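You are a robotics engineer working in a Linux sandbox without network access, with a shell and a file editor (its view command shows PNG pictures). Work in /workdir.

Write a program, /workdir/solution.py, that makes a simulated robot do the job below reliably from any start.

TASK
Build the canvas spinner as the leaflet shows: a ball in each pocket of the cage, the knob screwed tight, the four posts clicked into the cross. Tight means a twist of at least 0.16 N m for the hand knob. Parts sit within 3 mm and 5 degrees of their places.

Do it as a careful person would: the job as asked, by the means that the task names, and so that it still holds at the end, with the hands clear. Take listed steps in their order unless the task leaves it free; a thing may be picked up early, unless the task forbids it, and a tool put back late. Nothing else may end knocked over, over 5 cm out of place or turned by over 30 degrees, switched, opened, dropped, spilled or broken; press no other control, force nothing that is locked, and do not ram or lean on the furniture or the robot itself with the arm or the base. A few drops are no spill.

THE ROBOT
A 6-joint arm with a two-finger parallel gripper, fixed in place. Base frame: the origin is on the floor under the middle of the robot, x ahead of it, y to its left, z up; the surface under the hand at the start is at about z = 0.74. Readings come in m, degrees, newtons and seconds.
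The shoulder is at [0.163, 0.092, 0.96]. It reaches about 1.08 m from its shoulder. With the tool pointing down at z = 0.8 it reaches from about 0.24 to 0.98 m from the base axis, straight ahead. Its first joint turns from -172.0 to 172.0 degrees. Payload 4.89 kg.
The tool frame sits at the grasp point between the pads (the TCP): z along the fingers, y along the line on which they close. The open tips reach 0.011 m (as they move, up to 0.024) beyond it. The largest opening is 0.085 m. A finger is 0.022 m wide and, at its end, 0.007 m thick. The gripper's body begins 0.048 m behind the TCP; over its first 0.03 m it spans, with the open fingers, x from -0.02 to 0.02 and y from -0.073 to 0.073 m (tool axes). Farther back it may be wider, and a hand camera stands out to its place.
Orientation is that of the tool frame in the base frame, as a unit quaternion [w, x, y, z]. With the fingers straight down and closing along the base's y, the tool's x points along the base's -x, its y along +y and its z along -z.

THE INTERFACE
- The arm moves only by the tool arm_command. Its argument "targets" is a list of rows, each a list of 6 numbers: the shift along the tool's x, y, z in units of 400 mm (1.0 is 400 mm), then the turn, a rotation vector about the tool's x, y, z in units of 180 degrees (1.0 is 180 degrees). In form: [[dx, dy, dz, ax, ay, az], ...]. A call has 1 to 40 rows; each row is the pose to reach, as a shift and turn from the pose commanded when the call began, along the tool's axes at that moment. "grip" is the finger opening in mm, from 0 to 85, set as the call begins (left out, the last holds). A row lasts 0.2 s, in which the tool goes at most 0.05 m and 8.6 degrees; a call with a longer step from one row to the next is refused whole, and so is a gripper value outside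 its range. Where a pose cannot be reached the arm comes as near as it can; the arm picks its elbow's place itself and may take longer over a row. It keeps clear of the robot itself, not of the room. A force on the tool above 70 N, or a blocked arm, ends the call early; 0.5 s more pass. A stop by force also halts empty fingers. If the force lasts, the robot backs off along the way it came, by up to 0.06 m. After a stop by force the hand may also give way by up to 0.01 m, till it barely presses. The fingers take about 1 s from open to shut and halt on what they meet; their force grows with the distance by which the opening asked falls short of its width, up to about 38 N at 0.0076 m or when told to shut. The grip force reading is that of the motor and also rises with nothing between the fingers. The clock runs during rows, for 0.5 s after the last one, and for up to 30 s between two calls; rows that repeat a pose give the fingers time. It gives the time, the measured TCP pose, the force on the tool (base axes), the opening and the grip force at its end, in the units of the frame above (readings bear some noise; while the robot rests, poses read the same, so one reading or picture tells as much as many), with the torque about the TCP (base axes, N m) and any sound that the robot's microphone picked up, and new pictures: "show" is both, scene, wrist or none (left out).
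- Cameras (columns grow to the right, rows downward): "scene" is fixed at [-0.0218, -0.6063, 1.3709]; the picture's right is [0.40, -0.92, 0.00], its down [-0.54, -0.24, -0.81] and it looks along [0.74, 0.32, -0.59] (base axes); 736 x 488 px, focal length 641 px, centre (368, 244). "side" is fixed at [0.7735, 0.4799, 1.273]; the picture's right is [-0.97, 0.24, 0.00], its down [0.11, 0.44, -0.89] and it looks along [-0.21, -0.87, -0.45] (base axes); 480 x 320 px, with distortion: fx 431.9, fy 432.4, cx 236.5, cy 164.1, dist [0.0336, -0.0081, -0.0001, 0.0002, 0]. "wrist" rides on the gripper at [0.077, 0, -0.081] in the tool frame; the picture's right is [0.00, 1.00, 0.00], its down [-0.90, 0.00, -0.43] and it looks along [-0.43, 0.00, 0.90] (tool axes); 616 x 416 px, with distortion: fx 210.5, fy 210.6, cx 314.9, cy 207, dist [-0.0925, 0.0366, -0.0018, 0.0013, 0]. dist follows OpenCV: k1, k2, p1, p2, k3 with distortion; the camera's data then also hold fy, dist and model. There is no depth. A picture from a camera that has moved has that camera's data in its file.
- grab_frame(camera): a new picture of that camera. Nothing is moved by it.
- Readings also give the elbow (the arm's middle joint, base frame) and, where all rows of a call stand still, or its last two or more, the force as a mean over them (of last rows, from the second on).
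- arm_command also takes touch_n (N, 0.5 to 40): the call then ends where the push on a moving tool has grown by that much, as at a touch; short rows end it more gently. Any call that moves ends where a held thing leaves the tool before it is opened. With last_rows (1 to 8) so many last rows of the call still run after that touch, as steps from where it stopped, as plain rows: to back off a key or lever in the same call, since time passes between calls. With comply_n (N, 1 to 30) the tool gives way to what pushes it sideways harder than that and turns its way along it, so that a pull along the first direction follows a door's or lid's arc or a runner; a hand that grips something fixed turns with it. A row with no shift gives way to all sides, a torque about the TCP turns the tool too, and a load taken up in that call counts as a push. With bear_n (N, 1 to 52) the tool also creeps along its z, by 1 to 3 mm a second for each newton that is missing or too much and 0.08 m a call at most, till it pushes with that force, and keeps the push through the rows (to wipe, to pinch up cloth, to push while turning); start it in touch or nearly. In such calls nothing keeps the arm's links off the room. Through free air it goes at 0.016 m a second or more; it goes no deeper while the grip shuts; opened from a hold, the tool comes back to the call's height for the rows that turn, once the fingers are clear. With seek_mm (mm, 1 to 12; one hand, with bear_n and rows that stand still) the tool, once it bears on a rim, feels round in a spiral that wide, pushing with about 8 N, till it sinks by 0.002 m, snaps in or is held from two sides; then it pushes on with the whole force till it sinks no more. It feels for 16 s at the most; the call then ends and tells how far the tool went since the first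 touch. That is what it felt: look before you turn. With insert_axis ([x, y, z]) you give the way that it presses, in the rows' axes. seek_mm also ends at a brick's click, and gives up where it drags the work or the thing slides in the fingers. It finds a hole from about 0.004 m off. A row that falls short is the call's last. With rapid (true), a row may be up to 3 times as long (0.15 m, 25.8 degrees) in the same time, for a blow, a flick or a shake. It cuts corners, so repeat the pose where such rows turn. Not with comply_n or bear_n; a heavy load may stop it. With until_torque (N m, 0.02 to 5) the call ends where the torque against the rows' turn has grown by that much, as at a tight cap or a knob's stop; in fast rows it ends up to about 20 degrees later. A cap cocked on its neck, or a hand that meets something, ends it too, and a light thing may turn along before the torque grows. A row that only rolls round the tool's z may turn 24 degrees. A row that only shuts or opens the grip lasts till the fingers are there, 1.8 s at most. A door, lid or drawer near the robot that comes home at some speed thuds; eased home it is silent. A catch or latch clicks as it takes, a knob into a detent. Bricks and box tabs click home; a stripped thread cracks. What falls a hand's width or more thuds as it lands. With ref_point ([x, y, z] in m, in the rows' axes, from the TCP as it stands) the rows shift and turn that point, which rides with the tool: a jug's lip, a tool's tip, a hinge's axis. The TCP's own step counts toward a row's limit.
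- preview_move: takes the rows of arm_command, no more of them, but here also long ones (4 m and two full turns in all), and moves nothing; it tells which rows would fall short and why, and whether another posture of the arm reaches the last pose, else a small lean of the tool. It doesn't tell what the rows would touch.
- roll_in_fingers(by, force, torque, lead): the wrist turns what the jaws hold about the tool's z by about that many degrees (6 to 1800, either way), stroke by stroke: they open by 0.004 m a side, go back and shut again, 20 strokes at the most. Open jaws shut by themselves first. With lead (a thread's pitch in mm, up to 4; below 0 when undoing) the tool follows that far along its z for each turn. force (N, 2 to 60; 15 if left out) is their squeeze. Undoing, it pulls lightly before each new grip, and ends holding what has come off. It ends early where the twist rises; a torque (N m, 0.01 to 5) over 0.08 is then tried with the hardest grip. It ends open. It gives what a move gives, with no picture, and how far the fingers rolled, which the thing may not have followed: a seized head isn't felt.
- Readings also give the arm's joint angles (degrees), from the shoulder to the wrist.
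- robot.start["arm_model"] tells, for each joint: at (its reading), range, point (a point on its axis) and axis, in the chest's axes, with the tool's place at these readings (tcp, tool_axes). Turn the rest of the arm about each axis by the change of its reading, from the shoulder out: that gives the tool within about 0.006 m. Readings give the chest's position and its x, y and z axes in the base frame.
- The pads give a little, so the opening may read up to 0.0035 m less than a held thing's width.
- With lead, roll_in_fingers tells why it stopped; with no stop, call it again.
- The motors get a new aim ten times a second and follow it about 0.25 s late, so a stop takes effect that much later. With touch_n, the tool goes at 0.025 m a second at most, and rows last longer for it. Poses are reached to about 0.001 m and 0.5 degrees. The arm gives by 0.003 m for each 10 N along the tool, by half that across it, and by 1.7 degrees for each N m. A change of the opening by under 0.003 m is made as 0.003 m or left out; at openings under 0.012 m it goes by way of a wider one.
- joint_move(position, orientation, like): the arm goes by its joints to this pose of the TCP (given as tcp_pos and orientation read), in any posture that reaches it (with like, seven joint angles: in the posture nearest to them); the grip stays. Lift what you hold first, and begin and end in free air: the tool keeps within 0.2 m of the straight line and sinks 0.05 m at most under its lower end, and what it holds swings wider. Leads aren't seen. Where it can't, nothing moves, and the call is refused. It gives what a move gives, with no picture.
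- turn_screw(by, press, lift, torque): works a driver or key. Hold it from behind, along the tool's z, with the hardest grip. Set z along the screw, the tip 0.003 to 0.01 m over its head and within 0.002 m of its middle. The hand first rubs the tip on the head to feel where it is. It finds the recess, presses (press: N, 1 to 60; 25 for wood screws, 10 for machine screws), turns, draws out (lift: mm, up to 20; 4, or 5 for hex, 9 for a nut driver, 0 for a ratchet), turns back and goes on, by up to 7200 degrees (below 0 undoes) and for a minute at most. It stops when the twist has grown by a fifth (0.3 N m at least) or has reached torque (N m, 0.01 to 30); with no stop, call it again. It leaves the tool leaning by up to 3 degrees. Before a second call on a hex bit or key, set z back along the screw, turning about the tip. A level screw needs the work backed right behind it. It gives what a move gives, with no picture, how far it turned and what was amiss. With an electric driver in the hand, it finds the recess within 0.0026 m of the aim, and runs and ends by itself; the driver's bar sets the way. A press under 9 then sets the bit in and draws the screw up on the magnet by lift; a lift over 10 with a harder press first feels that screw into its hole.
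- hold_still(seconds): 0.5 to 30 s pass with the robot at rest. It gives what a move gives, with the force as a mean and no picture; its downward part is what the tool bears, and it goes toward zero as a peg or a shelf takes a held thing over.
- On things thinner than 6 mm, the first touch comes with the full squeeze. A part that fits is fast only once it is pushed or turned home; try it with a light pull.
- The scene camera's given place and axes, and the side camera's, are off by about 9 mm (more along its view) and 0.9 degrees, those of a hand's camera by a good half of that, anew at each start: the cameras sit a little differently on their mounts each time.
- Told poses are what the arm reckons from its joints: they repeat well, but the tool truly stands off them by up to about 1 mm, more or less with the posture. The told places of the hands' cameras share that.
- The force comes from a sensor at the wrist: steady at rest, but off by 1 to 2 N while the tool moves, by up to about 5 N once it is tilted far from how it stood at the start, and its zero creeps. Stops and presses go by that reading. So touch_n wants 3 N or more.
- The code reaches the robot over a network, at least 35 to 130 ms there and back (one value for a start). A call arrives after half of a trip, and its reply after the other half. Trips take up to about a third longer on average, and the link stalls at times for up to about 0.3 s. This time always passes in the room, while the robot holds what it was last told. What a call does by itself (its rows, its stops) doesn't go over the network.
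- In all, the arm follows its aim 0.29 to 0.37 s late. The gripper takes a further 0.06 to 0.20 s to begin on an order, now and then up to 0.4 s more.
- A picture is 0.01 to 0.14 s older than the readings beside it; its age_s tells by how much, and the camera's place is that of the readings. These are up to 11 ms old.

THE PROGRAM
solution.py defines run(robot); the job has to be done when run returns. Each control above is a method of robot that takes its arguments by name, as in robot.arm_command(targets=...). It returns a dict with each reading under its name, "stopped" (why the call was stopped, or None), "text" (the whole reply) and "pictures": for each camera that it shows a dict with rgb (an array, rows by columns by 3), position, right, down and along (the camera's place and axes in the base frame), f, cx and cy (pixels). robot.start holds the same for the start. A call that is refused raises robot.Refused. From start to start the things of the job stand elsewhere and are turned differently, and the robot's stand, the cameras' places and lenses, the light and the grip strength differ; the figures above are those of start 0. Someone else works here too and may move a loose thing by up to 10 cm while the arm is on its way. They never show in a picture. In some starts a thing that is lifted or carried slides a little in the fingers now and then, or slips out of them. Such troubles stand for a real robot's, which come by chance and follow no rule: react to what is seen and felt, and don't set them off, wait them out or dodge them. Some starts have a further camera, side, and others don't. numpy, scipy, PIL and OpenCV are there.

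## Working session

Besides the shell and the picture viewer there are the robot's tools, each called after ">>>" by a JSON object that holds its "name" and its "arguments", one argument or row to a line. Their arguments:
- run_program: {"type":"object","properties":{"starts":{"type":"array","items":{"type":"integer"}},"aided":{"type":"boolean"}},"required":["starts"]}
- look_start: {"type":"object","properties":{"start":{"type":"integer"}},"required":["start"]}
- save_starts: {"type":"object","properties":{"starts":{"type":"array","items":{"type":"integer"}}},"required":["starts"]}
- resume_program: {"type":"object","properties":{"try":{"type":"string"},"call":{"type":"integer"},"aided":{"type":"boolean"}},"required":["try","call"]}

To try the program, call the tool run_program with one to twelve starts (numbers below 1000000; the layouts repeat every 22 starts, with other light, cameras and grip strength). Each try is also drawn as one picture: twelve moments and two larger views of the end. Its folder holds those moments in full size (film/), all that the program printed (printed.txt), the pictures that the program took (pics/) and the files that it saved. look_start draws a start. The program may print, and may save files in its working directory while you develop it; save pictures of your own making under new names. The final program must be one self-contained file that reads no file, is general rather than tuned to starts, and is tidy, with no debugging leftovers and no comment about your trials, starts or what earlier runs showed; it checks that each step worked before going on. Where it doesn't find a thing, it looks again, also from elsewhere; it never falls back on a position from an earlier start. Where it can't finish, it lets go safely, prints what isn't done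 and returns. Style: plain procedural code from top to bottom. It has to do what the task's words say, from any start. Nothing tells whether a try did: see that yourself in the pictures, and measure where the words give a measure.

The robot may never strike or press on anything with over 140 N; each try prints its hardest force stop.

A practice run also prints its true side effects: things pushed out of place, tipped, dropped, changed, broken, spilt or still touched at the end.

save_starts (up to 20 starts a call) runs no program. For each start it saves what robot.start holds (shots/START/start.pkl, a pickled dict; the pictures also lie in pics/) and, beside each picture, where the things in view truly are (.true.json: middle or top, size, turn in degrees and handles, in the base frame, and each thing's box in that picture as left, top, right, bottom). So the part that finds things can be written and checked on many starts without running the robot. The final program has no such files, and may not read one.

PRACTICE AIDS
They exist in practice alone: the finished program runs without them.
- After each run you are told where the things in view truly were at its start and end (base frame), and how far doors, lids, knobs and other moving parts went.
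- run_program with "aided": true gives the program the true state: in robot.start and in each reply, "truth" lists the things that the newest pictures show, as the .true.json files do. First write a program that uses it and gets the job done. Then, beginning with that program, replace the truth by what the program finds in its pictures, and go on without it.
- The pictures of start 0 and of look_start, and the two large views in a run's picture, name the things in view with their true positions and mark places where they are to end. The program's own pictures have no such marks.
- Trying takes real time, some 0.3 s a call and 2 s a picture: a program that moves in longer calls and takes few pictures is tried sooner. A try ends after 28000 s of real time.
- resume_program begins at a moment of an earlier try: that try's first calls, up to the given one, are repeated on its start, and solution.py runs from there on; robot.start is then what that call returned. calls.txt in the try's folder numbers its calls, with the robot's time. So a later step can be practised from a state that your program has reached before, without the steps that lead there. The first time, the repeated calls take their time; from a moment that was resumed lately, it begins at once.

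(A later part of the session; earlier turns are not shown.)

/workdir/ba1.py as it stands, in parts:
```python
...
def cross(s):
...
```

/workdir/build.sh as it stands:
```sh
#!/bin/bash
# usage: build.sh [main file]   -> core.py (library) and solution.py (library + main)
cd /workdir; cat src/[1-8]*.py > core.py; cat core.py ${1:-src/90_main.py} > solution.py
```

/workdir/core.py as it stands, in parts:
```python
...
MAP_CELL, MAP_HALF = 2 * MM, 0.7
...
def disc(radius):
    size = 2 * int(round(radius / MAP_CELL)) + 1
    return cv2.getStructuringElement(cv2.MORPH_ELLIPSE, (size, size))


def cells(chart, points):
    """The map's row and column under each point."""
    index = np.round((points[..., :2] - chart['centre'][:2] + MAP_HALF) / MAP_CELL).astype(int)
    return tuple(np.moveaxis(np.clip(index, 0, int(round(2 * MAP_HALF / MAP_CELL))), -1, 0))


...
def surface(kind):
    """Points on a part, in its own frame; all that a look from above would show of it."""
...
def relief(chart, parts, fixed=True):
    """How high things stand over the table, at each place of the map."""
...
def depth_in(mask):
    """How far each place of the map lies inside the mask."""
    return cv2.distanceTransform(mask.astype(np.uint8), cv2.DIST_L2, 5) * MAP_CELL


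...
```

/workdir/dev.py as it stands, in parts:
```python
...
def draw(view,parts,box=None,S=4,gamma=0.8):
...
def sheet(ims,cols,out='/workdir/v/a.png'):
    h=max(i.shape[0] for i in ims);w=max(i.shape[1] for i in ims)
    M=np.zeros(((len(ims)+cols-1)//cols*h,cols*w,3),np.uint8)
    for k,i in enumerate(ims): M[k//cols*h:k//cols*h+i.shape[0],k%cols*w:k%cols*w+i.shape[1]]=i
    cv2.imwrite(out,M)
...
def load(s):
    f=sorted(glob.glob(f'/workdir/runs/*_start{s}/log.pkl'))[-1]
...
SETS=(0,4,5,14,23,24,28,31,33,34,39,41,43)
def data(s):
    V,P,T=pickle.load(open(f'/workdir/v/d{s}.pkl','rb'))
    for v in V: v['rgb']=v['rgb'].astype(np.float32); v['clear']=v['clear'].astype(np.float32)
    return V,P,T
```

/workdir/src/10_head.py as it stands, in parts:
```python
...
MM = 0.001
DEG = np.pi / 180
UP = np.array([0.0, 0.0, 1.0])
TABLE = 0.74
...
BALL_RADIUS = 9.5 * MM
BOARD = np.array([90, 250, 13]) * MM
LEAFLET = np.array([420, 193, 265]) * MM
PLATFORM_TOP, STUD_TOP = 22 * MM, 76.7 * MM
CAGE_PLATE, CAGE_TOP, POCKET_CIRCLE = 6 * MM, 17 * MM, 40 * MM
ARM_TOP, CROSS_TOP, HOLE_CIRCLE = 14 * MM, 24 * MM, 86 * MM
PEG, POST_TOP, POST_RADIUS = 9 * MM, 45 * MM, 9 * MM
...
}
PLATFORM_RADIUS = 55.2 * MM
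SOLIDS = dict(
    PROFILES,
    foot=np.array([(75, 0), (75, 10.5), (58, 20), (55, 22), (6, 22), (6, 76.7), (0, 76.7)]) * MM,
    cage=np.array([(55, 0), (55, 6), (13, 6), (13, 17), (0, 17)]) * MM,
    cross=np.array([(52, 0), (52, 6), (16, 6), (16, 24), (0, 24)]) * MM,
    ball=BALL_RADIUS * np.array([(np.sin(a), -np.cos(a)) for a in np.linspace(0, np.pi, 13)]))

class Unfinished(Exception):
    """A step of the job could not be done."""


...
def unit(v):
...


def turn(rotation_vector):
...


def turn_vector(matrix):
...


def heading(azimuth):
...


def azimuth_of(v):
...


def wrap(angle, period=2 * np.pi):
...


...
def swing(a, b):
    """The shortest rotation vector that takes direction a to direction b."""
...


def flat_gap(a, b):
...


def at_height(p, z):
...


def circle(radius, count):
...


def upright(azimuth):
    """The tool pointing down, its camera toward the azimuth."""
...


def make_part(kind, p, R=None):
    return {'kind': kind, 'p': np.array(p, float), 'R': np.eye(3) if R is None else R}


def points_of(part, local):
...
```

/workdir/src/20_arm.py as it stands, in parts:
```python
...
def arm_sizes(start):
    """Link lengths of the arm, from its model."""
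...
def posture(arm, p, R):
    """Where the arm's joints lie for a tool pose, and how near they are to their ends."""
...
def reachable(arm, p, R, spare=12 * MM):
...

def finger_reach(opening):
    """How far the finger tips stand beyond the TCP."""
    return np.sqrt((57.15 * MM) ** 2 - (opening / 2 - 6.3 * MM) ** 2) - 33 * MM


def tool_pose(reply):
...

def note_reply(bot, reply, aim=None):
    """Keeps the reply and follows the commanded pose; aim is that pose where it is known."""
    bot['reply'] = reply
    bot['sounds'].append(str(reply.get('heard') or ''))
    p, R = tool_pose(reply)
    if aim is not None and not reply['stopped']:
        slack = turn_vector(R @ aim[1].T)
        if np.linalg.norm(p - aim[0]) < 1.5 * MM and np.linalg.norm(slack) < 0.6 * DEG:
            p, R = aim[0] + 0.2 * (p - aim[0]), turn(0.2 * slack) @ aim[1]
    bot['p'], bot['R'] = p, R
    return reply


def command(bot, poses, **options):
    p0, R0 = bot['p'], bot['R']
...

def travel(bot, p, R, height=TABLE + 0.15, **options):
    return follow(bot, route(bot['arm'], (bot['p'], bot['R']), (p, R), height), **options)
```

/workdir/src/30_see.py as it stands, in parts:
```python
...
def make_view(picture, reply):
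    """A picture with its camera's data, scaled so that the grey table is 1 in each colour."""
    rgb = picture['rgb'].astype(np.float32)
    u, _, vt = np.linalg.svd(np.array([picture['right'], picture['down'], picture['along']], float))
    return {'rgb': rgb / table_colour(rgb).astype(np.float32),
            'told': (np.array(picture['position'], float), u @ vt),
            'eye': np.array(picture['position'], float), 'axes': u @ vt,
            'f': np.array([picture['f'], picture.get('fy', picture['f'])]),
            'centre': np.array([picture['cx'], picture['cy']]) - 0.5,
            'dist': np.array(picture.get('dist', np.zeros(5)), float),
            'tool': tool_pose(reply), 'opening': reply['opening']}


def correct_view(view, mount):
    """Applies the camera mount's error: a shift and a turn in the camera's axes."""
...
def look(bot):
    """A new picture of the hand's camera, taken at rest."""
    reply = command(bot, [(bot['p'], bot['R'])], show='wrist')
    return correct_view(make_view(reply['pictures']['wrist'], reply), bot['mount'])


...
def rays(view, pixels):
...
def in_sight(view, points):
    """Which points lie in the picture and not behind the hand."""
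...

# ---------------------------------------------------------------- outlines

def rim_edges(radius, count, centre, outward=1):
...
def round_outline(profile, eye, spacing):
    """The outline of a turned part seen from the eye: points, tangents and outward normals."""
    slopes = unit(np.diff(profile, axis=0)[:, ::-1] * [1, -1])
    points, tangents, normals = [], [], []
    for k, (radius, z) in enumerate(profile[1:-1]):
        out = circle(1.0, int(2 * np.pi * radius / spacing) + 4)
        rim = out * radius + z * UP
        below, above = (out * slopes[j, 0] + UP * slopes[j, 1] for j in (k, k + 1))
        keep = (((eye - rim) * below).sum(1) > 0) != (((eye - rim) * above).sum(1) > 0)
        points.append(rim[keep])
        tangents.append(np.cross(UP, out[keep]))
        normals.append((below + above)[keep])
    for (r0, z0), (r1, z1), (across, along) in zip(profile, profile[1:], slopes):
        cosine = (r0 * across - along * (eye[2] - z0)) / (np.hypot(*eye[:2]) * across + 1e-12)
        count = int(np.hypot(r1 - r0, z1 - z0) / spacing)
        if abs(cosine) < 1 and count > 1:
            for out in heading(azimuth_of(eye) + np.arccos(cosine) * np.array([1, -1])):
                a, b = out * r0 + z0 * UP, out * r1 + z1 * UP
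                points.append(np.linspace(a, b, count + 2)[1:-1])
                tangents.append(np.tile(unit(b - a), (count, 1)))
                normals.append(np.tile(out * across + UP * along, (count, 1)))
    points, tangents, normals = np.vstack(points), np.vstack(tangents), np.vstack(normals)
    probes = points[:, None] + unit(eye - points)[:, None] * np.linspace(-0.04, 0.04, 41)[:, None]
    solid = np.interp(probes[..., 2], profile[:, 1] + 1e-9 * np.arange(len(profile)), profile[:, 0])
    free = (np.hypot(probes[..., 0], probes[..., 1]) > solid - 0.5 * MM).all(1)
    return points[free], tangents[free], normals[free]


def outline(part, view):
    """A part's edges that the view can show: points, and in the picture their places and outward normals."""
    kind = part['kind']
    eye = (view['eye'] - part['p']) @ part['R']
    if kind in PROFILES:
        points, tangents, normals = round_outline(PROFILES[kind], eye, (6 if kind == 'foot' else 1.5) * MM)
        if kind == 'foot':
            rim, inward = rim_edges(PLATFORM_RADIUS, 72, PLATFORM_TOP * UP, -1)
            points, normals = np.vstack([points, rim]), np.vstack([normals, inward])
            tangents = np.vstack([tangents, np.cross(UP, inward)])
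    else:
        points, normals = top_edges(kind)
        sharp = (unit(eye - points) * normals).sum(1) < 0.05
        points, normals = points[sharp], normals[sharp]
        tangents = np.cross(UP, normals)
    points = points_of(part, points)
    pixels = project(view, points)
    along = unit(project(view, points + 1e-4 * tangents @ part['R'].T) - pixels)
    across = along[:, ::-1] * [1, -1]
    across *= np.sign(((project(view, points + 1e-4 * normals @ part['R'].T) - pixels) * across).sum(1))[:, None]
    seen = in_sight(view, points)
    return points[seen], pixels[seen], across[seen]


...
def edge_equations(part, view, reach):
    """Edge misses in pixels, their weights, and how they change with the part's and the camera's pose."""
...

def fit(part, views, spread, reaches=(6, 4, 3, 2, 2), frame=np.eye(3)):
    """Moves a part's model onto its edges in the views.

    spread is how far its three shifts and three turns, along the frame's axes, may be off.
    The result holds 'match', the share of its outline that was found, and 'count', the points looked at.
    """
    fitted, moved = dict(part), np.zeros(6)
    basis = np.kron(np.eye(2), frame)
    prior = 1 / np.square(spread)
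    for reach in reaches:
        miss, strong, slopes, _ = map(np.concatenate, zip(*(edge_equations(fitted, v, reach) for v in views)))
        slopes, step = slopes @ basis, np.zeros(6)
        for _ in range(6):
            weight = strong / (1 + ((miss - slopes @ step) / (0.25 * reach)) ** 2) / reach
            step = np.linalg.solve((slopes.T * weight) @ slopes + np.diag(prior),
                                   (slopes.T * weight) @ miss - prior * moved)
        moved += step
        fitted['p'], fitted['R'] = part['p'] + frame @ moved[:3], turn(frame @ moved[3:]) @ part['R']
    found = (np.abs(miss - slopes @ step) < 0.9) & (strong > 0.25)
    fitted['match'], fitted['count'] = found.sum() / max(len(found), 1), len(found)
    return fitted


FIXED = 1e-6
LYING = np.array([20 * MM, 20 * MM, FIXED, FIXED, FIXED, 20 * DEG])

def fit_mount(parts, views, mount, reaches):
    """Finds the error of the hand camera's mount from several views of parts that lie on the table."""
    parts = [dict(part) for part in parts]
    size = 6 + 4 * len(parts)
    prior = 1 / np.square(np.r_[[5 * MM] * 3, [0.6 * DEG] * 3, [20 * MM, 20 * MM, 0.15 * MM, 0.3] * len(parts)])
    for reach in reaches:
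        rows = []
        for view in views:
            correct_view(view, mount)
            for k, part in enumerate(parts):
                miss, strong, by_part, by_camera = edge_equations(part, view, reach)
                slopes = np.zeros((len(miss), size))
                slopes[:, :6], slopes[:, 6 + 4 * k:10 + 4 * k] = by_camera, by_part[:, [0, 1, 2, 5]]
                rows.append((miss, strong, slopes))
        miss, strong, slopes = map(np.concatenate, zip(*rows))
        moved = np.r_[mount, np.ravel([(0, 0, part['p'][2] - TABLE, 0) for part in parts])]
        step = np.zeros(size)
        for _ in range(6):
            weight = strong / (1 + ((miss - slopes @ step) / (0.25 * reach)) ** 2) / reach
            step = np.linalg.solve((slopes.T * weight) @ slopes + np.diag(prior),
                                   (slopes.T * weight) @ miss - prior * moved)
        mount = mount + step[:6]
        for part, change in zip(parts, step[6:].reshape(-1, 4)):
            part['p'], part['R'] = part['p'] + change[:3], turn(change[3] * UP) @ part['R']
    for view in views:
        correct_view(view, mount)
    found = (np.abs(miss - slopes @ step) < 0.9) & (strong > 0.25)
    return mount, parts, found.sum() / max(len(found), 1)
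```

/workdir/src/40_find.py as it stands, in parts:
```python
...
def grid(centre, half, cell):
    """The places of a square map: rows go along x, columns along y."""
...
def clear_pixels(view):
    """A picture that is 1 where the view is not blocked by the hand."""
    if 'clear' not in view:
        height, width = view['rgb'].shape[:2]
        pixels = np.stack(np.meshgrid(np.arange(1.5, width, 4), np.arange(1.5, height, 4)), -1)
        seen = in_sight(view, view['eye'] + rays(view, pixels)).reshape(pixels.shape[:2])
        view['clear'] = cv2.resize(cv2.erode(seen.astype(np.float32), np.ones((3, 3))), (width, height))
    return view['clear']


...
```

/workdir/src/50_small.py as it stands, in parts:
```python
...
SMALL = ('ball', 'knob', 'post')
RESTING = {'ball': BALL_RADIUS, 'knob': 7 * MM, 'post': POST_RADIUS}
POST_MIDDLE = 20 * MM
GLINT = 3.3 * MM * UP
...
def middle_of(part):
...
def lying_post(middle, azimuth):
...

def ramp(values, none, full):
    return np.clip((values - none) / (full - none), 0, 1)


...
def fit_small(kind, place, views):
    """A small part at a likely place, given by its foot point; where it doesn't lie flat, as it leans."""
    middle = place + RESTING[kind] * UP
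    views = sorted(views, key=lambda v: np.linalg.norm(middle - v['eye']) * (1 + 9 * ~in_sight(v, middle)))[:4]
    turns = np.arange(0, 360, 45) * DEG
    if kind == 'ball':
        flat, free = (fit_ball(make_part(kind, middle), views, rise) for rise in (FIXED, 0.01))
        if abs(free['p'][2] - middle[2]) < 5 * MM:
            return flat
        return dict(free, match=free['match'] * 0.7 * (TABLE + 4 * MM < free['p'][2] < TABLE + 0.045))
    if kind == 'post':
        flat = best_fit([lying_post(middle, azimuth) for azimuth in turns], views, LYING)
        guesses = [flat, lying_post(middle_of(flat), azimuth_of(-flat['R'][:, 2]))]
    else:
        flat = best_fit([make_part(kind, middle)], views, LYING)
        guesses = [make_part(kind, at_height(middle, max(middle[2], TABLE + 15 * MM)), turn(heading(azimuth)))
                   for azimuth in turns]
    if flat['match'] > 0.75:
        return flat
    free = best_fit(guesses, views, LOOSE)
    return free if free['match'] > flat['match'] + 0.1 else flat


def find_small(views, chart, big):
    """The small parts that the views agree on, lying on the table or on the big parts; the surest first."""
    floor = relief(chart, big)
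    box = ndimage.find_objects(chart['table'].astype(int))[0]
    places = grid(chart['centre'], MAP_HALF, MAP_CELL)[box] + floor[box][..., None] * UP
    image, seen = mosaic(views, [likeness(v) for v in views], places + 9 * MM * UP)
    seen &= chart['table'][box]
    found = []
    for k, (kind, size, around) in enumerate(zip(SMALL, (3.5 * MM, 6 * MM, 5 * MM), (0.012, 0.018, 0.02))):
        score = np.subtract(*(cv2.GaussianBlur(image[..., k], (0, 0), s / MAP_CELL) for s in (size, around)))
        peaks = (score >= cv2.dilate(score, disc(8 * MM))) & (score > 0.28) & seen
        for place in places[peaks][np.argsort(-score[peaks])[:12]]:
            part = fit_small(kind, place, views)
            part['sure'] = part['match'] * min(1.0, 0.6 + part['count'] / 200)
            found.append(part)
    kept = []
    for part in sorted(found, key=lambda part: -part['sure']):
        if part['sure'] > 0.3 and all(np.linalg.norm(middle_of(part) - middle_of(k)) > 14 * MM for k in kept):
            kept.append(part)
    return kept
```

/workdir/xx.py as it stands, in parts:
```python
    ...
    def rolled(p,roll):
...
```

```bash
cd /workdir; python - <<'E'
s=open('src/10_head.py').read()
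s=s.replace("LEAFLET = np.array([420, 193, 265]) * MM\n","")
s=s.replace('''class Unfinished(Exception):
    """A step of the job could not be done."""
''','''class Setback(Exception):
    """A step did not go as planned; the robot has to look round and try again."""
''')
s=s.replace("""    return {'kind': kind, 'p': np.array(p, float), 'R': np.eye(3) if R is None else R}
""","""    return {'kind': kind, 'p': np.array(p, float), 'R': np.eye(3) if R is None else R, 'home': False}
""")
s=s.replace("""CAGE_PLATE, CAGE_TOP, POCKET_CIRCLE = 6 * MM, 17 * MM, 40 * MM""","""CAGE_PLATE, POCKET_CIRCLE = 6 * MM, 40 * MM""")
s=s.replace("""ARM_TOP, CROSS_TOP, HOLE_CIRCLE = 14 * MM, 24 * MM, 86 * MM""","""ARM_TOP, HOLE_CIRCLE = 14 * MM, 86 * MM""")
open('src/10_head.py','w').write(s)

s=open('src/20_arm.py').read()
s=s.replace("""    bot['p'], bot['R'] = p, R
    return reply
""","""    bot['p'], bot['R'] = p, R
    if bot['held']:
        bot['held'].update(carried(bot['hold'], *tool_pose(reply)))
    return reply
""")
s=s.replace('''def note_reply(''','''def hold_of(part, p, R):
    """A part's pose in the frame of the tool. A ball counts as upright when the tool is."""
    return R.T @ (part['p'] - p), upright(0).T if part['kind'] == 'ball' else R.T @ part['R']


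def carried(hold, p, R):
    return {'p': p + R @ hold[0], 'R': R @ hold[1]}


def tool_for(hold, goal):
    """The tool's pose that brings a held part to the goal."""
    R = goal['R'] @ hold[1].T
    return goal['p'] - R @ hold[0], R


def note_reply(''')
s=s.replace('''def finger_reach(''','''def rolled(arm, p, roll):
    """The tool pointing down at a place, with the last joint at the given angle."""
    return upright(posture(arm, p, upright(0))['roll'] - roll)


def finger_reach(''')
s=s[:s.index("\n\ndef travel(")]
open('src/20_arm.py','w').write(s)

s=open('src/30_see.py').read()
s=s.replace("""            'tool': tool_pose(reply), 'opening': reply['opening']}""","""            'tool': tool_pose(reply), 'opening': reply['opening'], 'in the way': []}""")
s=s.replace("""    return correct_view(make_view(reply['pictures']['wrist'], reply), bot['mount'])
""","""    view = make_view(reply['pictures']['wrist'], reply)
    view['in the way'] = [dict(part) for part in bot['parts'] if part['home'] or part is bot['held']]
    return correct_view(view, bot['mount'])
""")
s=s.replace('''# ---------------------------------------------------------------- outlines
''','''def solid_radius(profile, z):
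    return np.interp(z, profile[:, 1] + 1e-9 * np.arange(len(profile)), profile[:, 0], -1.0, -1.0)


def hidden(view, points, kind=None):
    """Which points lie behind a built-in or held part that is not of the given kind."""
    behind = np.zeros(len(points), bool)
    for part in view['in the way']:
        if part['kind'] != kind:
            probes = points[:, None] + unit(view['eye'] - points)[:, None] * np.arange(2, 160, 2.5)[:, None] * MM
            local = (probes - part['p']) @ part['R']
            inside = flat_gap(local, 0) < solid_radius(SOLIDS[part['kind']], local[..., 2]) + 1.5 * MM
            if part['kind'] == 'cross':
                across = np.sort(np.abs(local[..., :2]))
                inside |= (across < (13.5 * MM, 0.1015)).all(-1) & (np.abs(2 * local[..., 2] - ARM_TOP) < ARM_TOP)
            behind |= inside.any(1)
    return behind


# ---------------------------------------------------------------- outlines
''')
s=s.replace("""    solid = np.interp(probes[..., 2], profile[:, 1] + 1e-9 * np.arange(len(profile)), profile[:, 0])
    free = (np.hypot(probes[..., 0], probes[..., 1]) > solid - 0.5 * MM).all(1)
""","""    free = (flat_gap(probes, 0) > solid_radius(profile, probes[..., 2]) - 0.5 * MM).all(1)
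""")
s=s.replace("""    seen = in_sight(view, points)
    return points[seen], pixels[seen], across[seen]
""","""    seen = in_sight(view, points) & ~hidden(view, points, kind)
    return points[seen], pixels[seen], across[seen]
""")
a=s.index("def fit_mount(")
s=s[:a]+'''def fit_mount(sightings, mount, reaches):
    """Finds the error of the hand camera's mount from parts on the table, each given with its views.

    Gives the mount, the parts as fitted, and the share of their outlines that was found.
    """
    parts = [dict(part) for part, _ in sightings]
    size = 6 + 4 * len(parts)
    prior = 1 / np.square(np.r_[[5 * MM] * 3, [0.6 * DEG] * 3, [20 * MM, 20 * MM, 0.15 * MM, 0.3] * len(parts)])
    for reach in reaches:
        rows = []
        for k, (_, views) in enumerate(sightings):
            for view in views:
                miss, strong, by_part, by_camera = edge_equations(parts[k], correct_view(view, mount), reach)
                slopes = np.zeros((len(miss), size))
                slopes[:, :6], slopes[:, 6 + 4 * k:10 + 4 * k] = by_camera, by_part[:, [0, 1, 2, 5]]
                rows.append((miss, strong, slopes))
        miss, strong, slopes = map(np.concatenate, zip(*rows))
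        moved = np.r_[mount, np.ravel([(0, 0, part['p'][2] - TABLE, 0) for part in parts])]
        step, match = robust_step(miss, strong, slopes, reach, prior, moved)
        mount = mount + step[:6]
        for part, change in zip(parts, step[6:].reshape(-1, 4)):
            part['p'], part['R'] = part['p'] + change[:3], turn(change[3] * UP) @ part['R']
    for _, views in sightings:
        for view in views:
            correct_view(view, mount)
    return mount, parts, match
'''
s=s.replace('''def fit(part, views, spread,''','''def robust_step(miss, strong, slopes, reach, prior, moved):
    """The change that best explains the edge misses, and the share of them that it explains."""
    step = np.zeros(len(prior))
    for _ in range(6):
        weight = strong / (1 + ((miss - slopes @ step) / (0.25 * reach)) ** 2) / reach
        step = np.linalg.solve((slopes.T * weight) @ slopes + np.diag(prior),
                               (slopes.T * weight) @ miss - prior * moved)
    found = (np.abs(miss - slopes @ step) < 0.9) & (strong > 0.25)
    return step, found.sum() / max(len(found), 1)


def fit(part, views, spread,''')
a=s.index("    fitted, moved = dict(part), np.zeros(6)"); b=s.index("FIXED = 1e-6")
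s=s[:a]+'''    fitted, moved = dict(part), np.zeros(6)
    for reach in reaches:
        miss, strong, slopes, _ = map(np.concatenate, zip(*(edge_equations(fitted, v, reach) for v in views)))
        step, match = robust_step(miss, strong, slopes @ np.kron(np.eye(2), frame), reach,
                                  1 / np.square(spread), moved)
        moved += step
        fitted.update(p=part['p'] + frame @ moved[:3], R=turn(frame @ moved[3:]) @ part['R'],
                      match=match, count=len(miss))
    return fitted


'''+s[b:]
open('src/30_see.py','w').write(s)

s=open('src/40_find.py').read()
s=s.replace('''not blocked by the hand."""''','''not blocked by the hand or by what it holds."""''')
s=s.replace("""        seen = in_sight(view, view['eye'] + rays(view, pixels)).reshape(pixels.shape[:2])
""","""        ways = rays(view, pixels)
        near = dict(view, **{'in the way': [part for part in view['in the way'] if not part['home']]})
        seen = in_sight(view, view['eye'] + ways) & ~hidden(near, view['eye'] + 0.2 * ways)
        seen = seen.reshape(pixels.shape[:2])
""")
open('src/40_find.py','w').write(s)

s=open('src/50_small.py').read()
s=s.replace("""    return free if free['match'] > flat['match'] + 0.1 else flat
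""","""    if abs(free['R'][2, 2] - flat['R'][2, 2]) < (0.17 if kind == 'post' else 0.015):
        if abs(middle_of(free)[2] - middle[2]) < 4 * MM:
            return fit(laid_flat(free, middle[2]), views, LYING, (2, 2))
    return free if free['match'] > flat['match'] + 0.1 else flat
""")
s=s.replace('''def ramp(''','''def laid_flat(part, z):
    """The part lying level, its middle at the given height."""
    middle = at_height(middle_of(part), z)
    if part['kind'] == 'post':
        return lying_post(middle, azimuth_of(part['R'][:, 2]))
    return make_part(part['kind'], middle, turn(azimuth_of(part['R'][:, 0]) * UP))


def ramp(''')
s=s.replace("""POST_MIDDLE = 20 * MM""","""LIKELY = {'ball': 0.45, 'knob': 0.6, 'post': 0.42}
POST_MIDDLE = 20 * MM""")
s=s.replace("""        if part['sure'] > 0.3 and all(np.linalg.norm(middle_of(part) - middle_of(k)) > 14 * MM for k in kept):
            kept.append(part)
""","""        alone = all(np.linalg.norm(middle_of(part) - middle_of(other)) > 14 * MM for other in kept)
        if alone and part['sure'] > LIKELY[part['kind']]:
            kept.append(part)
""")
open('src/50_small.py','w').write(s)
E
cat > src/60_plan.py <<'E'


# ---------------------------------------------------------------- planning

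CRUISE = 0.1
PAD = 11 * MM
POST_LEAN = -32
# The room kept round things, and what it costs to have no more than that.
MARGINS = ((8 * MM, 0.0), (4 * MM, 1.5), (2 * MM, 4.0), (0.0, 8.0))
# A part's width between the fingers, and over its middle: the height of the tips, the least height of their corners.
GRIPS = {'cage': (25.9, 7.5, 7.5), 'cross': (31.9, 15.5, 15.5), 'ball': (18.7, -5, -8),
         'knob': (28.3, -4, -5.5), 'post': (18, -6, -7.5)}
SPHERE = 0.065 * np.array([np.cos(rise) * heading(azimuth) + np.sin(rise) * UP
                           for rise in np.radians([-90, -65, -40, -20, 0])
                           for azimuth in np.radians(range(0, 360, 20))])


def box_points(low, high, spacing):
    """Points on the faces of a box that is given in mm."""
    axes = [np.linspace(a, b, int((b - a) / spacing) + 2) for a, b in zip(low, high)]
    points = np.stack(np.meshgrid(*axes), -1).reshape(-1, 3)
    return points[((points == low) | (points == high)).any(1)] * MM


@functools.lru_cache(None)
def hand_points(width, opening):
    """Points on the hand, in the tool's frame, with the fingers anywhere between two openings."""
    inner, outer, tip = width / 2 / MM, opening / 2 / MM, finger_reach(width) / MM
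    links = max(66, outer + 34)
    finger = np.vstack([box_points((-11, inner, tip - 38), (11, outer + 8, tip), 4),
                        box_points((-15, inner, tip - 62), (15, outer + 31, tip - 34), 7)])
    return np.vstack([finger, finger * [1, -1, 1],
                      box_points((-23, -links, -87), (23, links, tip - 55), 10),
                      box_points((-43, -48, -160), (43, 48, -73), 14),
                      box_points((40, -19, -118), (104, 19, -73), 10),
                      box_points((-61, -21, -118), (-34, 21, -73), 10)])


def body_points(arm, p, R, hand):
    """Points on the hand, the wrist and the forearm."""
    wrist, knuckle, fore_end, elbow = posture(arm, p, R)['joints']
    centres = [p - 0.2 * R[:, 2], wrist, *np.linspace(knuckle, fore_end, 3), *np.linspace(fore_end, elbow, 7)[1:4]]
    return np.vstack([hand @ R.T + p] + [centre + SPHERE for centre in centres])


def clear_of(bot, heights, points):
    return (points[:, 2] - TABLE > heights[cells(bot['chart'], points)] + MM).all()


def obstacles(bot, parts):
    """The heights of the furniture and the parts, widened by each of the margins."""
    heights = relief(bot['chart'], parts)
    return [cv2.dilate(heights, disc(margin)) for margin, _ in MARGINS]


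def others(bot, part):
    return [other for other in bot['parts'] if other is not part]


def crowding(bot, maps, p, R, hand):
    """The cost of a pose, for the little room that the hand has and the strain on the arm."""
    arm = bot['arm']
    if not (reachable(arm, p, R) and reachable(arm, p + CRUISE * UP, R)):
        return np.inf
    points = body_points(arm, p, R, hand)
    cost = next((cost for heights, (_, cost) in zip(maps, MARGINS) if clear_of(bot, heights, points)), np.inf)
    joints = posture(arm, p, R)
    return (cost + ramp(joints['spare'], 0.05, 0.012) + 2 * ramp(joints['span'], 0.4, 0.26)
            + ramp(abs(joints['roll']), 120 * DEG, 165 * DEG) + ramp(abs(joints['bend'] / DEG - 90), 40, 62)
            + 0.25 * np.linalg.norm(turn_vector(R @ bot['R'].T)))


def cheapest(options, extra):
    """The option for which its own cost and the extra cost are least together, with that sum as its cost."""
    best = {'cost': np.inf}
    for option in sorted(options, key=lambda option: option['cost']):
        if option['cost'] >= best['cost']:
            break
        total = option['cost'] + extra(option)
        if total < best['cost']:
            best = dict(option, cost=total)
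    return best


def grasps(part, only_direct=False):
    """The ways to take a part from above. With a 'direct' one it can be built in as it is held."""
    kind, axis = part['kind'], part['R'][:, 2]
    if kind == 'post':
        left = unit(np.cross(UP, axis))
        frame, azimuths = np.column_stack([axis, left, np.cross(axis, left)]), range(0, 360, 90)
    else:
        frame, azimuths = turn(swing(UP, axis)) @ turn(azimuth_of(axis) * UP), range(0, 360, 15)
    shifts = (0, -5, 5) if kind in SMALL else (0,)
    for azimuth, lean, shift in itertools.product(azimuths, (0, -10, 10, -20, 20, POST_LEAN, 32), shifts):
        direct = {'post': (azimuth, lean, shift) == (0, POST_LEAN, 0), 'knob': lean == shift == 0}.get(kind, True)
        if only_direct and not direct:
            continue
        R = frame @ upright(azimuth * DEG) @ turn([0, lean * DEG, 0])
        if abs(R[2, 1]) > 0.2:
            continue
        width, tips, corner = np.array(GRIPS[kind]) * MM
        centre, cost = middle_of(part), abs(shift) / 3 + (0 if direct and kind == 'post' else abs(lean) / 10)
        if kind == 'post' and azimuth % 180:
            width, centre, cost = 44.5 * MM, part['p'] + axis * POST_TOP / 2, cost + 1.5
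        if kind == 'cross':
            cost += abs(wrap(azimuth_of(R[:, 0]) - azimuth_of(part['R'][:, 0]) - np.pi / 4, np.pi / 2))
        rise = max(tips, corner + PAD * abs(np.sin(lean * DEG)))
        p = centre + frame @ (shift * MM * heading(azimuth * DEG) + rise * UP) - finger_reach(width) * R[:, 2]
        for gap, extra in (14 * MM, 0), (7 * MM, 1):
            yield {'p': p, 'R': R, 'centre': centre, 'width': width, 'opening': width + gap,
                   'direct': direct, 'cost': cost + extra}


def grasp_cost(bot, maps, grasp):
    return crowding(bot, maps, grasp['p'], grasp['R'], hand_points(grasp['width'], grasp['opening']))


def best_goal(bot, maps, hold, width, goals):
    """The goal to which a held part is brought most easily."""
    def cost(goal):
        p, R = tool_for(hold, goal)
        return crowding(bot, maps, p + 3 * MM * UP, R, hand_points(width, width + 9 * MM))
    return cheapest(goals, cost)


def best_grasp(bot, maps, part, goals, only_direct):
    """The best way to take a part so that it can be brought to one of the goals."""
    def cost(grasp):
        own = grasp_cost(bot, maps, grasp)
        if own == np.inf:
            return own
        return own + best_goal(bot, maps, hold_of(part, grasp['p'], grasp['R']), grasp['width'], goals)['cost']
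    return cheapest(grasps(part, only_direct), cost)


def turned_goals(place, yaws, cost=0.0):
    return [dict(place, R=turn(yaw * UP), cost=cost) for yaw in yaws]


def resting_goals(bot, maps, part):
    """Free places on the table to set a part down, each with the cost of taking it from there to build it in."""
    kind, chart = part['kind'], bot['chart']
    size = {'cage': 0.055, 'cross': 0.1}.get(kind, 0.015)
    room = depth_in(chart['table'] & (maps[-1] == 0)) - size
    places = grid(at_height(chart['centre'], TABLE + RESTING.get(kind, 0)), MAP_HALF, MAP_CELL)
    price = np.where(room > 8 * MM, 3 * ramp(room, 0.05, 0.008) + 2 * flat_gap(places, part['p']), np.inf)
    price += 3 * ramp(flat_gap(places, bot['arm']['shoulder']), 0.7, 0.9)
    goals = []
    while len(goals) < 60 and price.min() < np.inf:
        best = np.unravel_index(price.argmin(), price.shape)
        for yaw in np.arange(0, 360, 30) * DEG:
            goal = lying_post(places[best], yaw) if kind == 'post' else make_part(kind, places[best], turn(yaw * UP))
            again = grasp_cost(bot, maps, next(grasps(goal, True))) if kind in ('post', 'knob') else 0
            goals.append(dict(goal, cost=price[best] + min(again, 20)))
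        price[flat_gap(places, places[best]) < 0.04] = np.inf
    return goals


def seats(bot, kind):
    """The places of a kind of part in the spinner."""
    if kind == 'ball':
        points = points_of(the(bot, 'cage'), circle(POCKET_CIRCLE, 5) + BALL_RADIUS * UP)
    elif kind == 'post':
        points = points_of(the(bot, 'cross'), circle(HOLE_CIRCLE, 4) + (ARM_TOP - PEG) * UP)
    else:
        points = [at_height(the(bot, 'foot')['p'], TABLE + SEAT_HEIGHTS[kind])]
    return [make_part(kind, p) for p in points]


def free_seats(bot, kind):
    taken = at_home(bot, kind)
    return [seat for seat in seats(bot, kind) if all(flat_gap(seat['p'], part['p']) > 0.015 for part in taken)]


def post_cost(bot, parts, seat):
    """How hard it is to set a post into a hole with the given parts about."""
    post = lying_post(np.zeros(3), 0.0)
    grasp = next(grasps(post, True))
    hold, goals = hold_of(post, grasp['p'], grasp['R']), turned_goals(seat, np.arange(0, 360, 15) * DEG)
    return min(best_goal(bot, obstacles(bot, parts), hold, grasp['width'], goals)['cost'], 20)


def cross_yaw(bot):
    """The turn of the cross on the foot that leaves most room for the steps after it."""
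    def cost(cross):
        parts = [part for part in bot['parts'] if part['kind'] != 'cross'] + [cross]
        posts = [make_part('post', p) for p in points_of(cross, circle(HOLE_CIRCLE, 4) + (ARM_TOP - PEG) * UP)]
        total = sum(post_cost(bot, parts + posts[:k] + posts[k + 1:], posts[k]) for k in range(4))
        for part in parts:
            if part['kind'] in ('post', 'knob') and flat_gap(part['p'], cross['p']) < 0.17:
                maps = obstacles(bot, [other for other in parts if other is not part])
                total += 3 * min(cheapest(grasps(part), lambda grasp: grasp_cost(bot, maps, grasp))['cost'], 20)
        return total
    return azimuth_of(min(turned_goals(seats(bot, 'cross')[0], np.arange(0, 90, 15) * DEG), key=cost)['R'][:, 0])


def building_goals(bot, kind):
    """The poses in which the next part of a kind may be built in."""
    free = free_seats(bot, kind)
    if kind == 'ball':
        outward = [azimuth_of(seat['p'] - the(bot, 'cage')['p']) for seat in free]
        return [goal for seat, yaw in zip(free, outward) for goal in turned_goals(seat, [yaw, yaw + np.pi])]
    if kind == 'cross':
        return turned_goals(free[0], cross_yaw(bot) + np.arange(4) * np.pi / 2)
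    if kind == 'post':
        parts = others(bot, bot['held'])
        free.sort(key=lambda seat: -post_cost(bot, parts + [other for other in free if other is not seat], seat))
    return turned_goals(free[0], np.arange(0, 360, 15) * DEG)
E
python - <<'E'
s=open('/workdir/src/10_head.py').read()
s=s.replace('''PLATFORM_RADIUS = 55.2 * MM
''','''PLATFORM_RADIUS = 55.2 * MM
SEAT_HEIGHTS = {'cage': 22 * MM, 'cross': 41 * MM, 'knob': 80.3 * MM}
NEEDED = {'cage': 1, 'ball': 5, 'cross': 1, 'knob': 1, 'post': 4}
''')
s+='''

def the(bot, kind):
    return next(part for part in bot['parts'] if part['kind'] == kind)


def at_home(bot, kind):
    """The parts of a kind that are built in."""
    return [part for part in bot['parts'] if part['kind'] == kind and part['home']]
'''
open('/workdir/src/10_head.py','w').write(s)
E
./build.sh; cat > t2.py <<'E'
from dev import *
import time,sys
st=pickle.load(open('shots/8/start.pkl','rb'))
def mk(s):
    V,P,T=data(s); ch=pickle.load(open(f'v/c{s}.pkl','rb'))
    for v in V: v['in the way']=[]
    for p in P: p['home']=False
    st=pickle.load(open(f'shots/{s%22}/start.pkl','rb'))
    F=[f for f in find_small(V[8:12],ch,P) if f['sure']>.55]
    bot={'arm':arm_sizes(st),'chart':ch,'parts':P+F,'held':None,'R':upright(0),'p':np.zeros(3)}
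    return bot
if __name__=='__main__':
  for s in SETS:
    bot=mk(s); o=[]; t0=time.time()
    for kind,n in NEEDED.items():
        for k in range(n):
            goals=building_goals(bot,kind)
            C=[p for p in bot['parts'] if p['kind']==kind and not p['home']]
            res=[]
            for part in C:
                maps=obstacles(bot,others(bot,part)); g=best_grasp(bot,maps,part,goals,True); res.append((g['cost'],part,g,maps))
            c,part,g,maps=min(res,key=lambda r:r[0]); txt='%s %.1f'%(kind[:2],c)
            if c>5 and kind in('post','knob'):
                g2=best_grasp(bot,maps,part,resting_goals(bot,maps,part),False); txt+='(st %.1f%s)'%(g2['cost'],'L' if g2.get('width',0)>.04 else '')
            o.append(txt)
            if kind=='post': txt=o.append('[%.1f]'%post_cost(bot,others(bot,part),goals[0]))
            goal=goals[0] if c==np.inf or kind!='ball' else best_goal(bot,maps,hold_of(part,g['p'],g['R']),g['width'],goals)
            part.update(p=goal['p'],R=goal['R'],home=True)
    print(s,' '.join(o),'t %.0f'%(time.time()-t0),flush=True)
E
time python t2.py
```

```text
0 ca 3.2 ba 0.2 ba 0.4 ba 0.6 ba 1.2 ba 2.1 cr 0.7 kn 0.2 po 1.2 [1.0] po 1.4 [0.8] po inf(st 6.1L) [0.7] po inf(st 6.2L) [0.4] t 7
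4 ca 1.5 ba 0.0 ba 0.2 ba 0.3 ba 0.5 ba 0.7 cr 0.6 kn inf(st 4.4) po 1.6 [1.1] po 1.9 [1.0] po inf(st 1.8) [0.7] po inf(st 0.9) [0.3] t 6
5 ca 1.7 ba 0.3 ba 0.5 ba 0.7 ba 1.0 ba 1.5 cr 1.9 kn 0.3 po 1.1 [0.7] po 1.1 [0.6] po 1.3 [0.6] po 9.1(st 2.9L) [0.4] t 7
14 ca 1.5 ba 0.0 ba 0.2 ba 0.3 ba 0.5 ba 0.5 cr 2.2 kn 0.0 po 1.3 [0.7] po 2.9 [0.7] po inf(st 2.0) [0.5] po inf(st 3.4L) [0.4] t 6
23 ca 1.5 ba 0.0 ba 0.2 ba 0.3 ba 0.5 ba 1.7 cr 0.2 kn 0.0 po 5.7(st 0.9) [5.3] po inf(st 9.3L) [1.3] po inf(st 4.0L) [1.1] po inf(st inf) [0.7] t 6
24 ca 1.7 ba 0.2 ba 0.4 ba 0.5 ba 0.9 ba 2.1 cr 2.1 kn 0.3 po 1.4 [0.6] po 1.5 [0.6] po 2.7 [0.5] po inf(st 0.7) [0.5] t 6
28 ca 1.5 ba 0.0 ba 0.2 ba 1.9 ba 2.7 ba 2.9 cr 0.2 kn 0.3 po 1.7 [1.2] po inf(st 1.4) [1.0] po inf(st 1.3) [0.7] po inf(st 1.5) [0.4] t 5
31 ca 1.7 ba 0.2 ba 0.5 ba 1.0 ba 1.4 ba 2.6 cr 0.9 kn 0.3 po 1.7 [1.0] po inf(st 1.0) [0.8] po inf(st 5.7L) [0.7] po inf(st 2.7) [0.7] t 7
33 ca 1.5 ba 0.1 ba 0.2 ba 0.5 ba 0.9 ba 2.7 cr 0.5 kn 1.2 po 1.5 [0.9] po 2.3 [0.7] po inf(st 1.4) [0.7] po inf(st 1.4) [0.3] t 6
34 ca 1.5 ba 0.0 ba 0.2 ba 0.3 ba 0.4 ba 0.5 cr 1.8 kn 0.1 po 1.3 [1.1] po 1.3 [0.9] po 1.9 [0.7] po inf(st 13.0L) [0.7] t 5Traceback (most recent call last):
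  File "/workdir/t2.py", line 22, in <module>
    c,part,g,maps=min(res,key=lambda r:r[0]); txt='%s %.1f'%(kind[:2],c)
                  ~~~^^^^^^^^^^^^^^^^^^^^^^^
ValueError: min() iterable argument is empty

real	1m47.230s
user	1m46.779s
sys	0m0.591s
```

```bash
cd /workdir; cat > t3.py <<'E'
from t2 import *
ims=[]
for s in (23,34,0,39):
    bot=mk(s); V,P,T=data(s)
    print(s,[(p['kind'],round(p['sure'],2)) for p in find_small(V[8:12],bot['chart'],P) if p['kind']=='post'] if s==39 and [v.update({'in the way':[]}) for v in V] and [p.update(home=False) for p in P] else '')
    for v in V: v['in the way']=[]
    for part in bot['parts']:
        if part['kind']!='post': continue
        maps=obstacles(bot,[p for p in others(bot,part) if p['kind'] in('foot','board','post')])
        g=cheapest(grasps(part),lambda g:grasp_cost(bot,maps,g))
        if g['cost']>3.5:
            v=min(V[16:],key=lambda v:flat_gap(v['tool'][0],part['p']))
            im=draw(v,[part],box=130,S=3); cv2.putText(im,'%d %.1f r%.2f'%(s,g['cost'],flat_gap(part['p'],0)),(5,25),0,.8,(0,255,255),2)
            h=np.sqrt(np.clip(maps[-1]/.1,0,1))*255; i,j=cells(bot['chart'],middle_of(part)); h=np.dstack([h]*3).astype(np.uint8)
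            a,b=cells(bot['chart'],points_of(part,surface('post'))); h[a,b]=(0,0,255)
            h=cv2.resize(h[i-48:i+49,j-48:j+49],(390,390),interpolation=cv2.INTER_NEAREST)
            ims+=[im,h]; print(s,middle_of(part),part['R'][:,2])
sheet(ims,4)
E
python t3.py
```

```text
23 
34 
34 [0.0895 0.8367 0.749 ] [-0.6397 -0.7687  0.    ]
0 
0 [ 0.5526 -0.4225  0.749 ] [-0.7792  0.6268  0.    ]
0 [ 0.4738 -0.5208  0.749 ] [-0.7306  0.6828  0.    ]
39 [('post', np.float64(0.73)), ('post', np.float64(0.7)), ('post', np.float64(0.7)), ('post', np.float64(0.53))]
```

View /workdir/v/a.png

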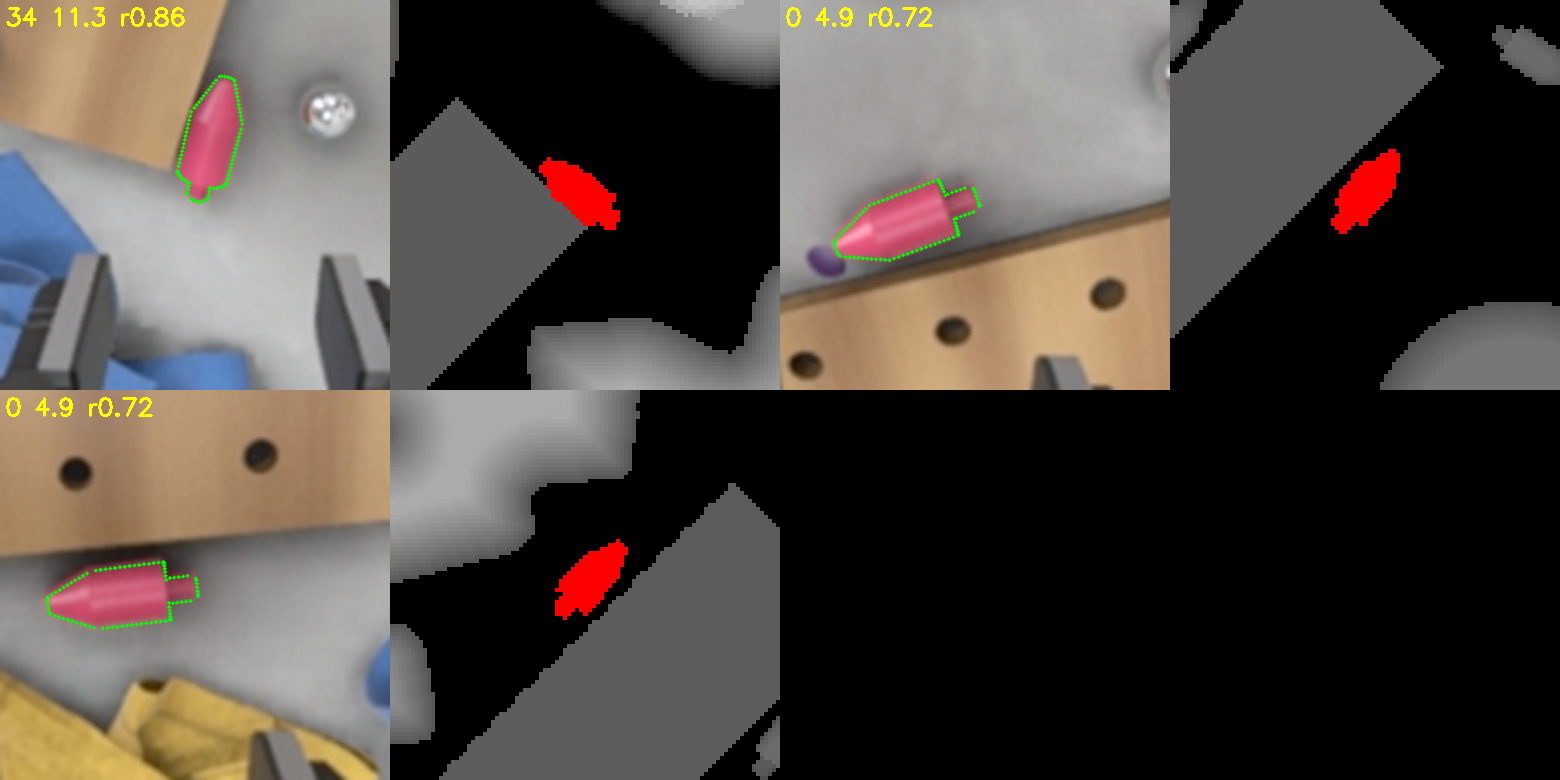

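```bash
cd /workdir; python - <<'E'
s=open('src/60_plan.py').read()
s=s.replace("shifts = (0, -5, 5) if kind in SMALL else (0,)","shifts = (0, -4, 4, -7.5, 7.5) if kind in SMALL else (0,)")
open('src/60_plan.py','w').write(s)
s=open('dev.py').read()
s=s.replace("""v['clear']=v['clear'].astype(np.float32)
""","""v['clear']=v['clear'].astype(np.float32); v['in the way']=[]
    for p in P: p['home']=False
""")
s+='''
def mapim(bot,half=.4,S=2):
    ch=bot['chart']; h=np.sqrt(np.clip(relief(ch,bot['parts'])/.15,0,1))*255; im=np.dstack([h]*3).astype(np.uint8); im[~ch['table']&(h==0)]=(70,0,0)
    for p in bot['parts']:
        if p['kind'] in SMALL:
            a,b=cells(ch,points_of(p,surface(p['kind']))); im[a,b]={'post':(0,0,255),'ball':(255,255,0),'knob':(0,200,0)}[p['kind']]
    i,j=cells(ch,the(bot,'foot')['p']); n=int(half/MAP_CELL); a,b=cells(ch,the(bot,'foot')['p']-.38*unit(the(bot,'foot')['p']*[1,1,0])); cv2.circle(im,(int(b),int(a)),5,(0,255,255),-1)
    return cv2.resize(im[i-n:i+n,j-n:j+n],None,fx=S,fy=S,interpolation=cv2.INTER_NEAREST)
'''
open('dev.py','w').write(s)
E
./build.sh; cat > t3.py <<'E'
from t2 import *
bot=mk(23)
for kind in('cage','cross'):
    g=building_goals(bot,kind)[0]; the(bot,kind).update(p=g['p'],R=g['R'],home=True)
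bot['parts']=[p for p in bot['parts'] if p['kind'] not in('ball','knob')]
print(the(bot,'foot')['p'])
for part in bot['parts']:
    if part['kind']!='post': continue
    maps=obstacles(bot,others(bot,part))
    g=cheapest(grasps(part),lambda g:grasp_cost(bot,maps,g)); print(middle_of(part),part['R'][:,2],g['cost'],g.get('width'),best_grasp(bot,maps,part,resting_goals(bot,maps,part),False)['cost'])
sheet([mapim(bot)],1)
E
python t3.py
```

```text
[0.052  0.7944 0.74  ]
[-0.0034  0.907   0.749 ] [0.1479 0.989  0.    ] 2.931441071119232 0.018000000000000002 4.180483640764096
[0.3291 0.7227 0.749 ] [ 0.194 -0.981 -0.   ] 0.34389505247597985 0.018000000000000002 0.8618102963502298
[0.4288 0.8052 0.749 ] [-0.8006  0.5992  0.    ] 3.054283609195669 0.0445 3.9861224925507313
[0.0893 0.9801 0.749 ] [ 0.0474 -0.9989  0.    ] 2.8673701465706736 0.018000000000000002 3.7815873938879907
```

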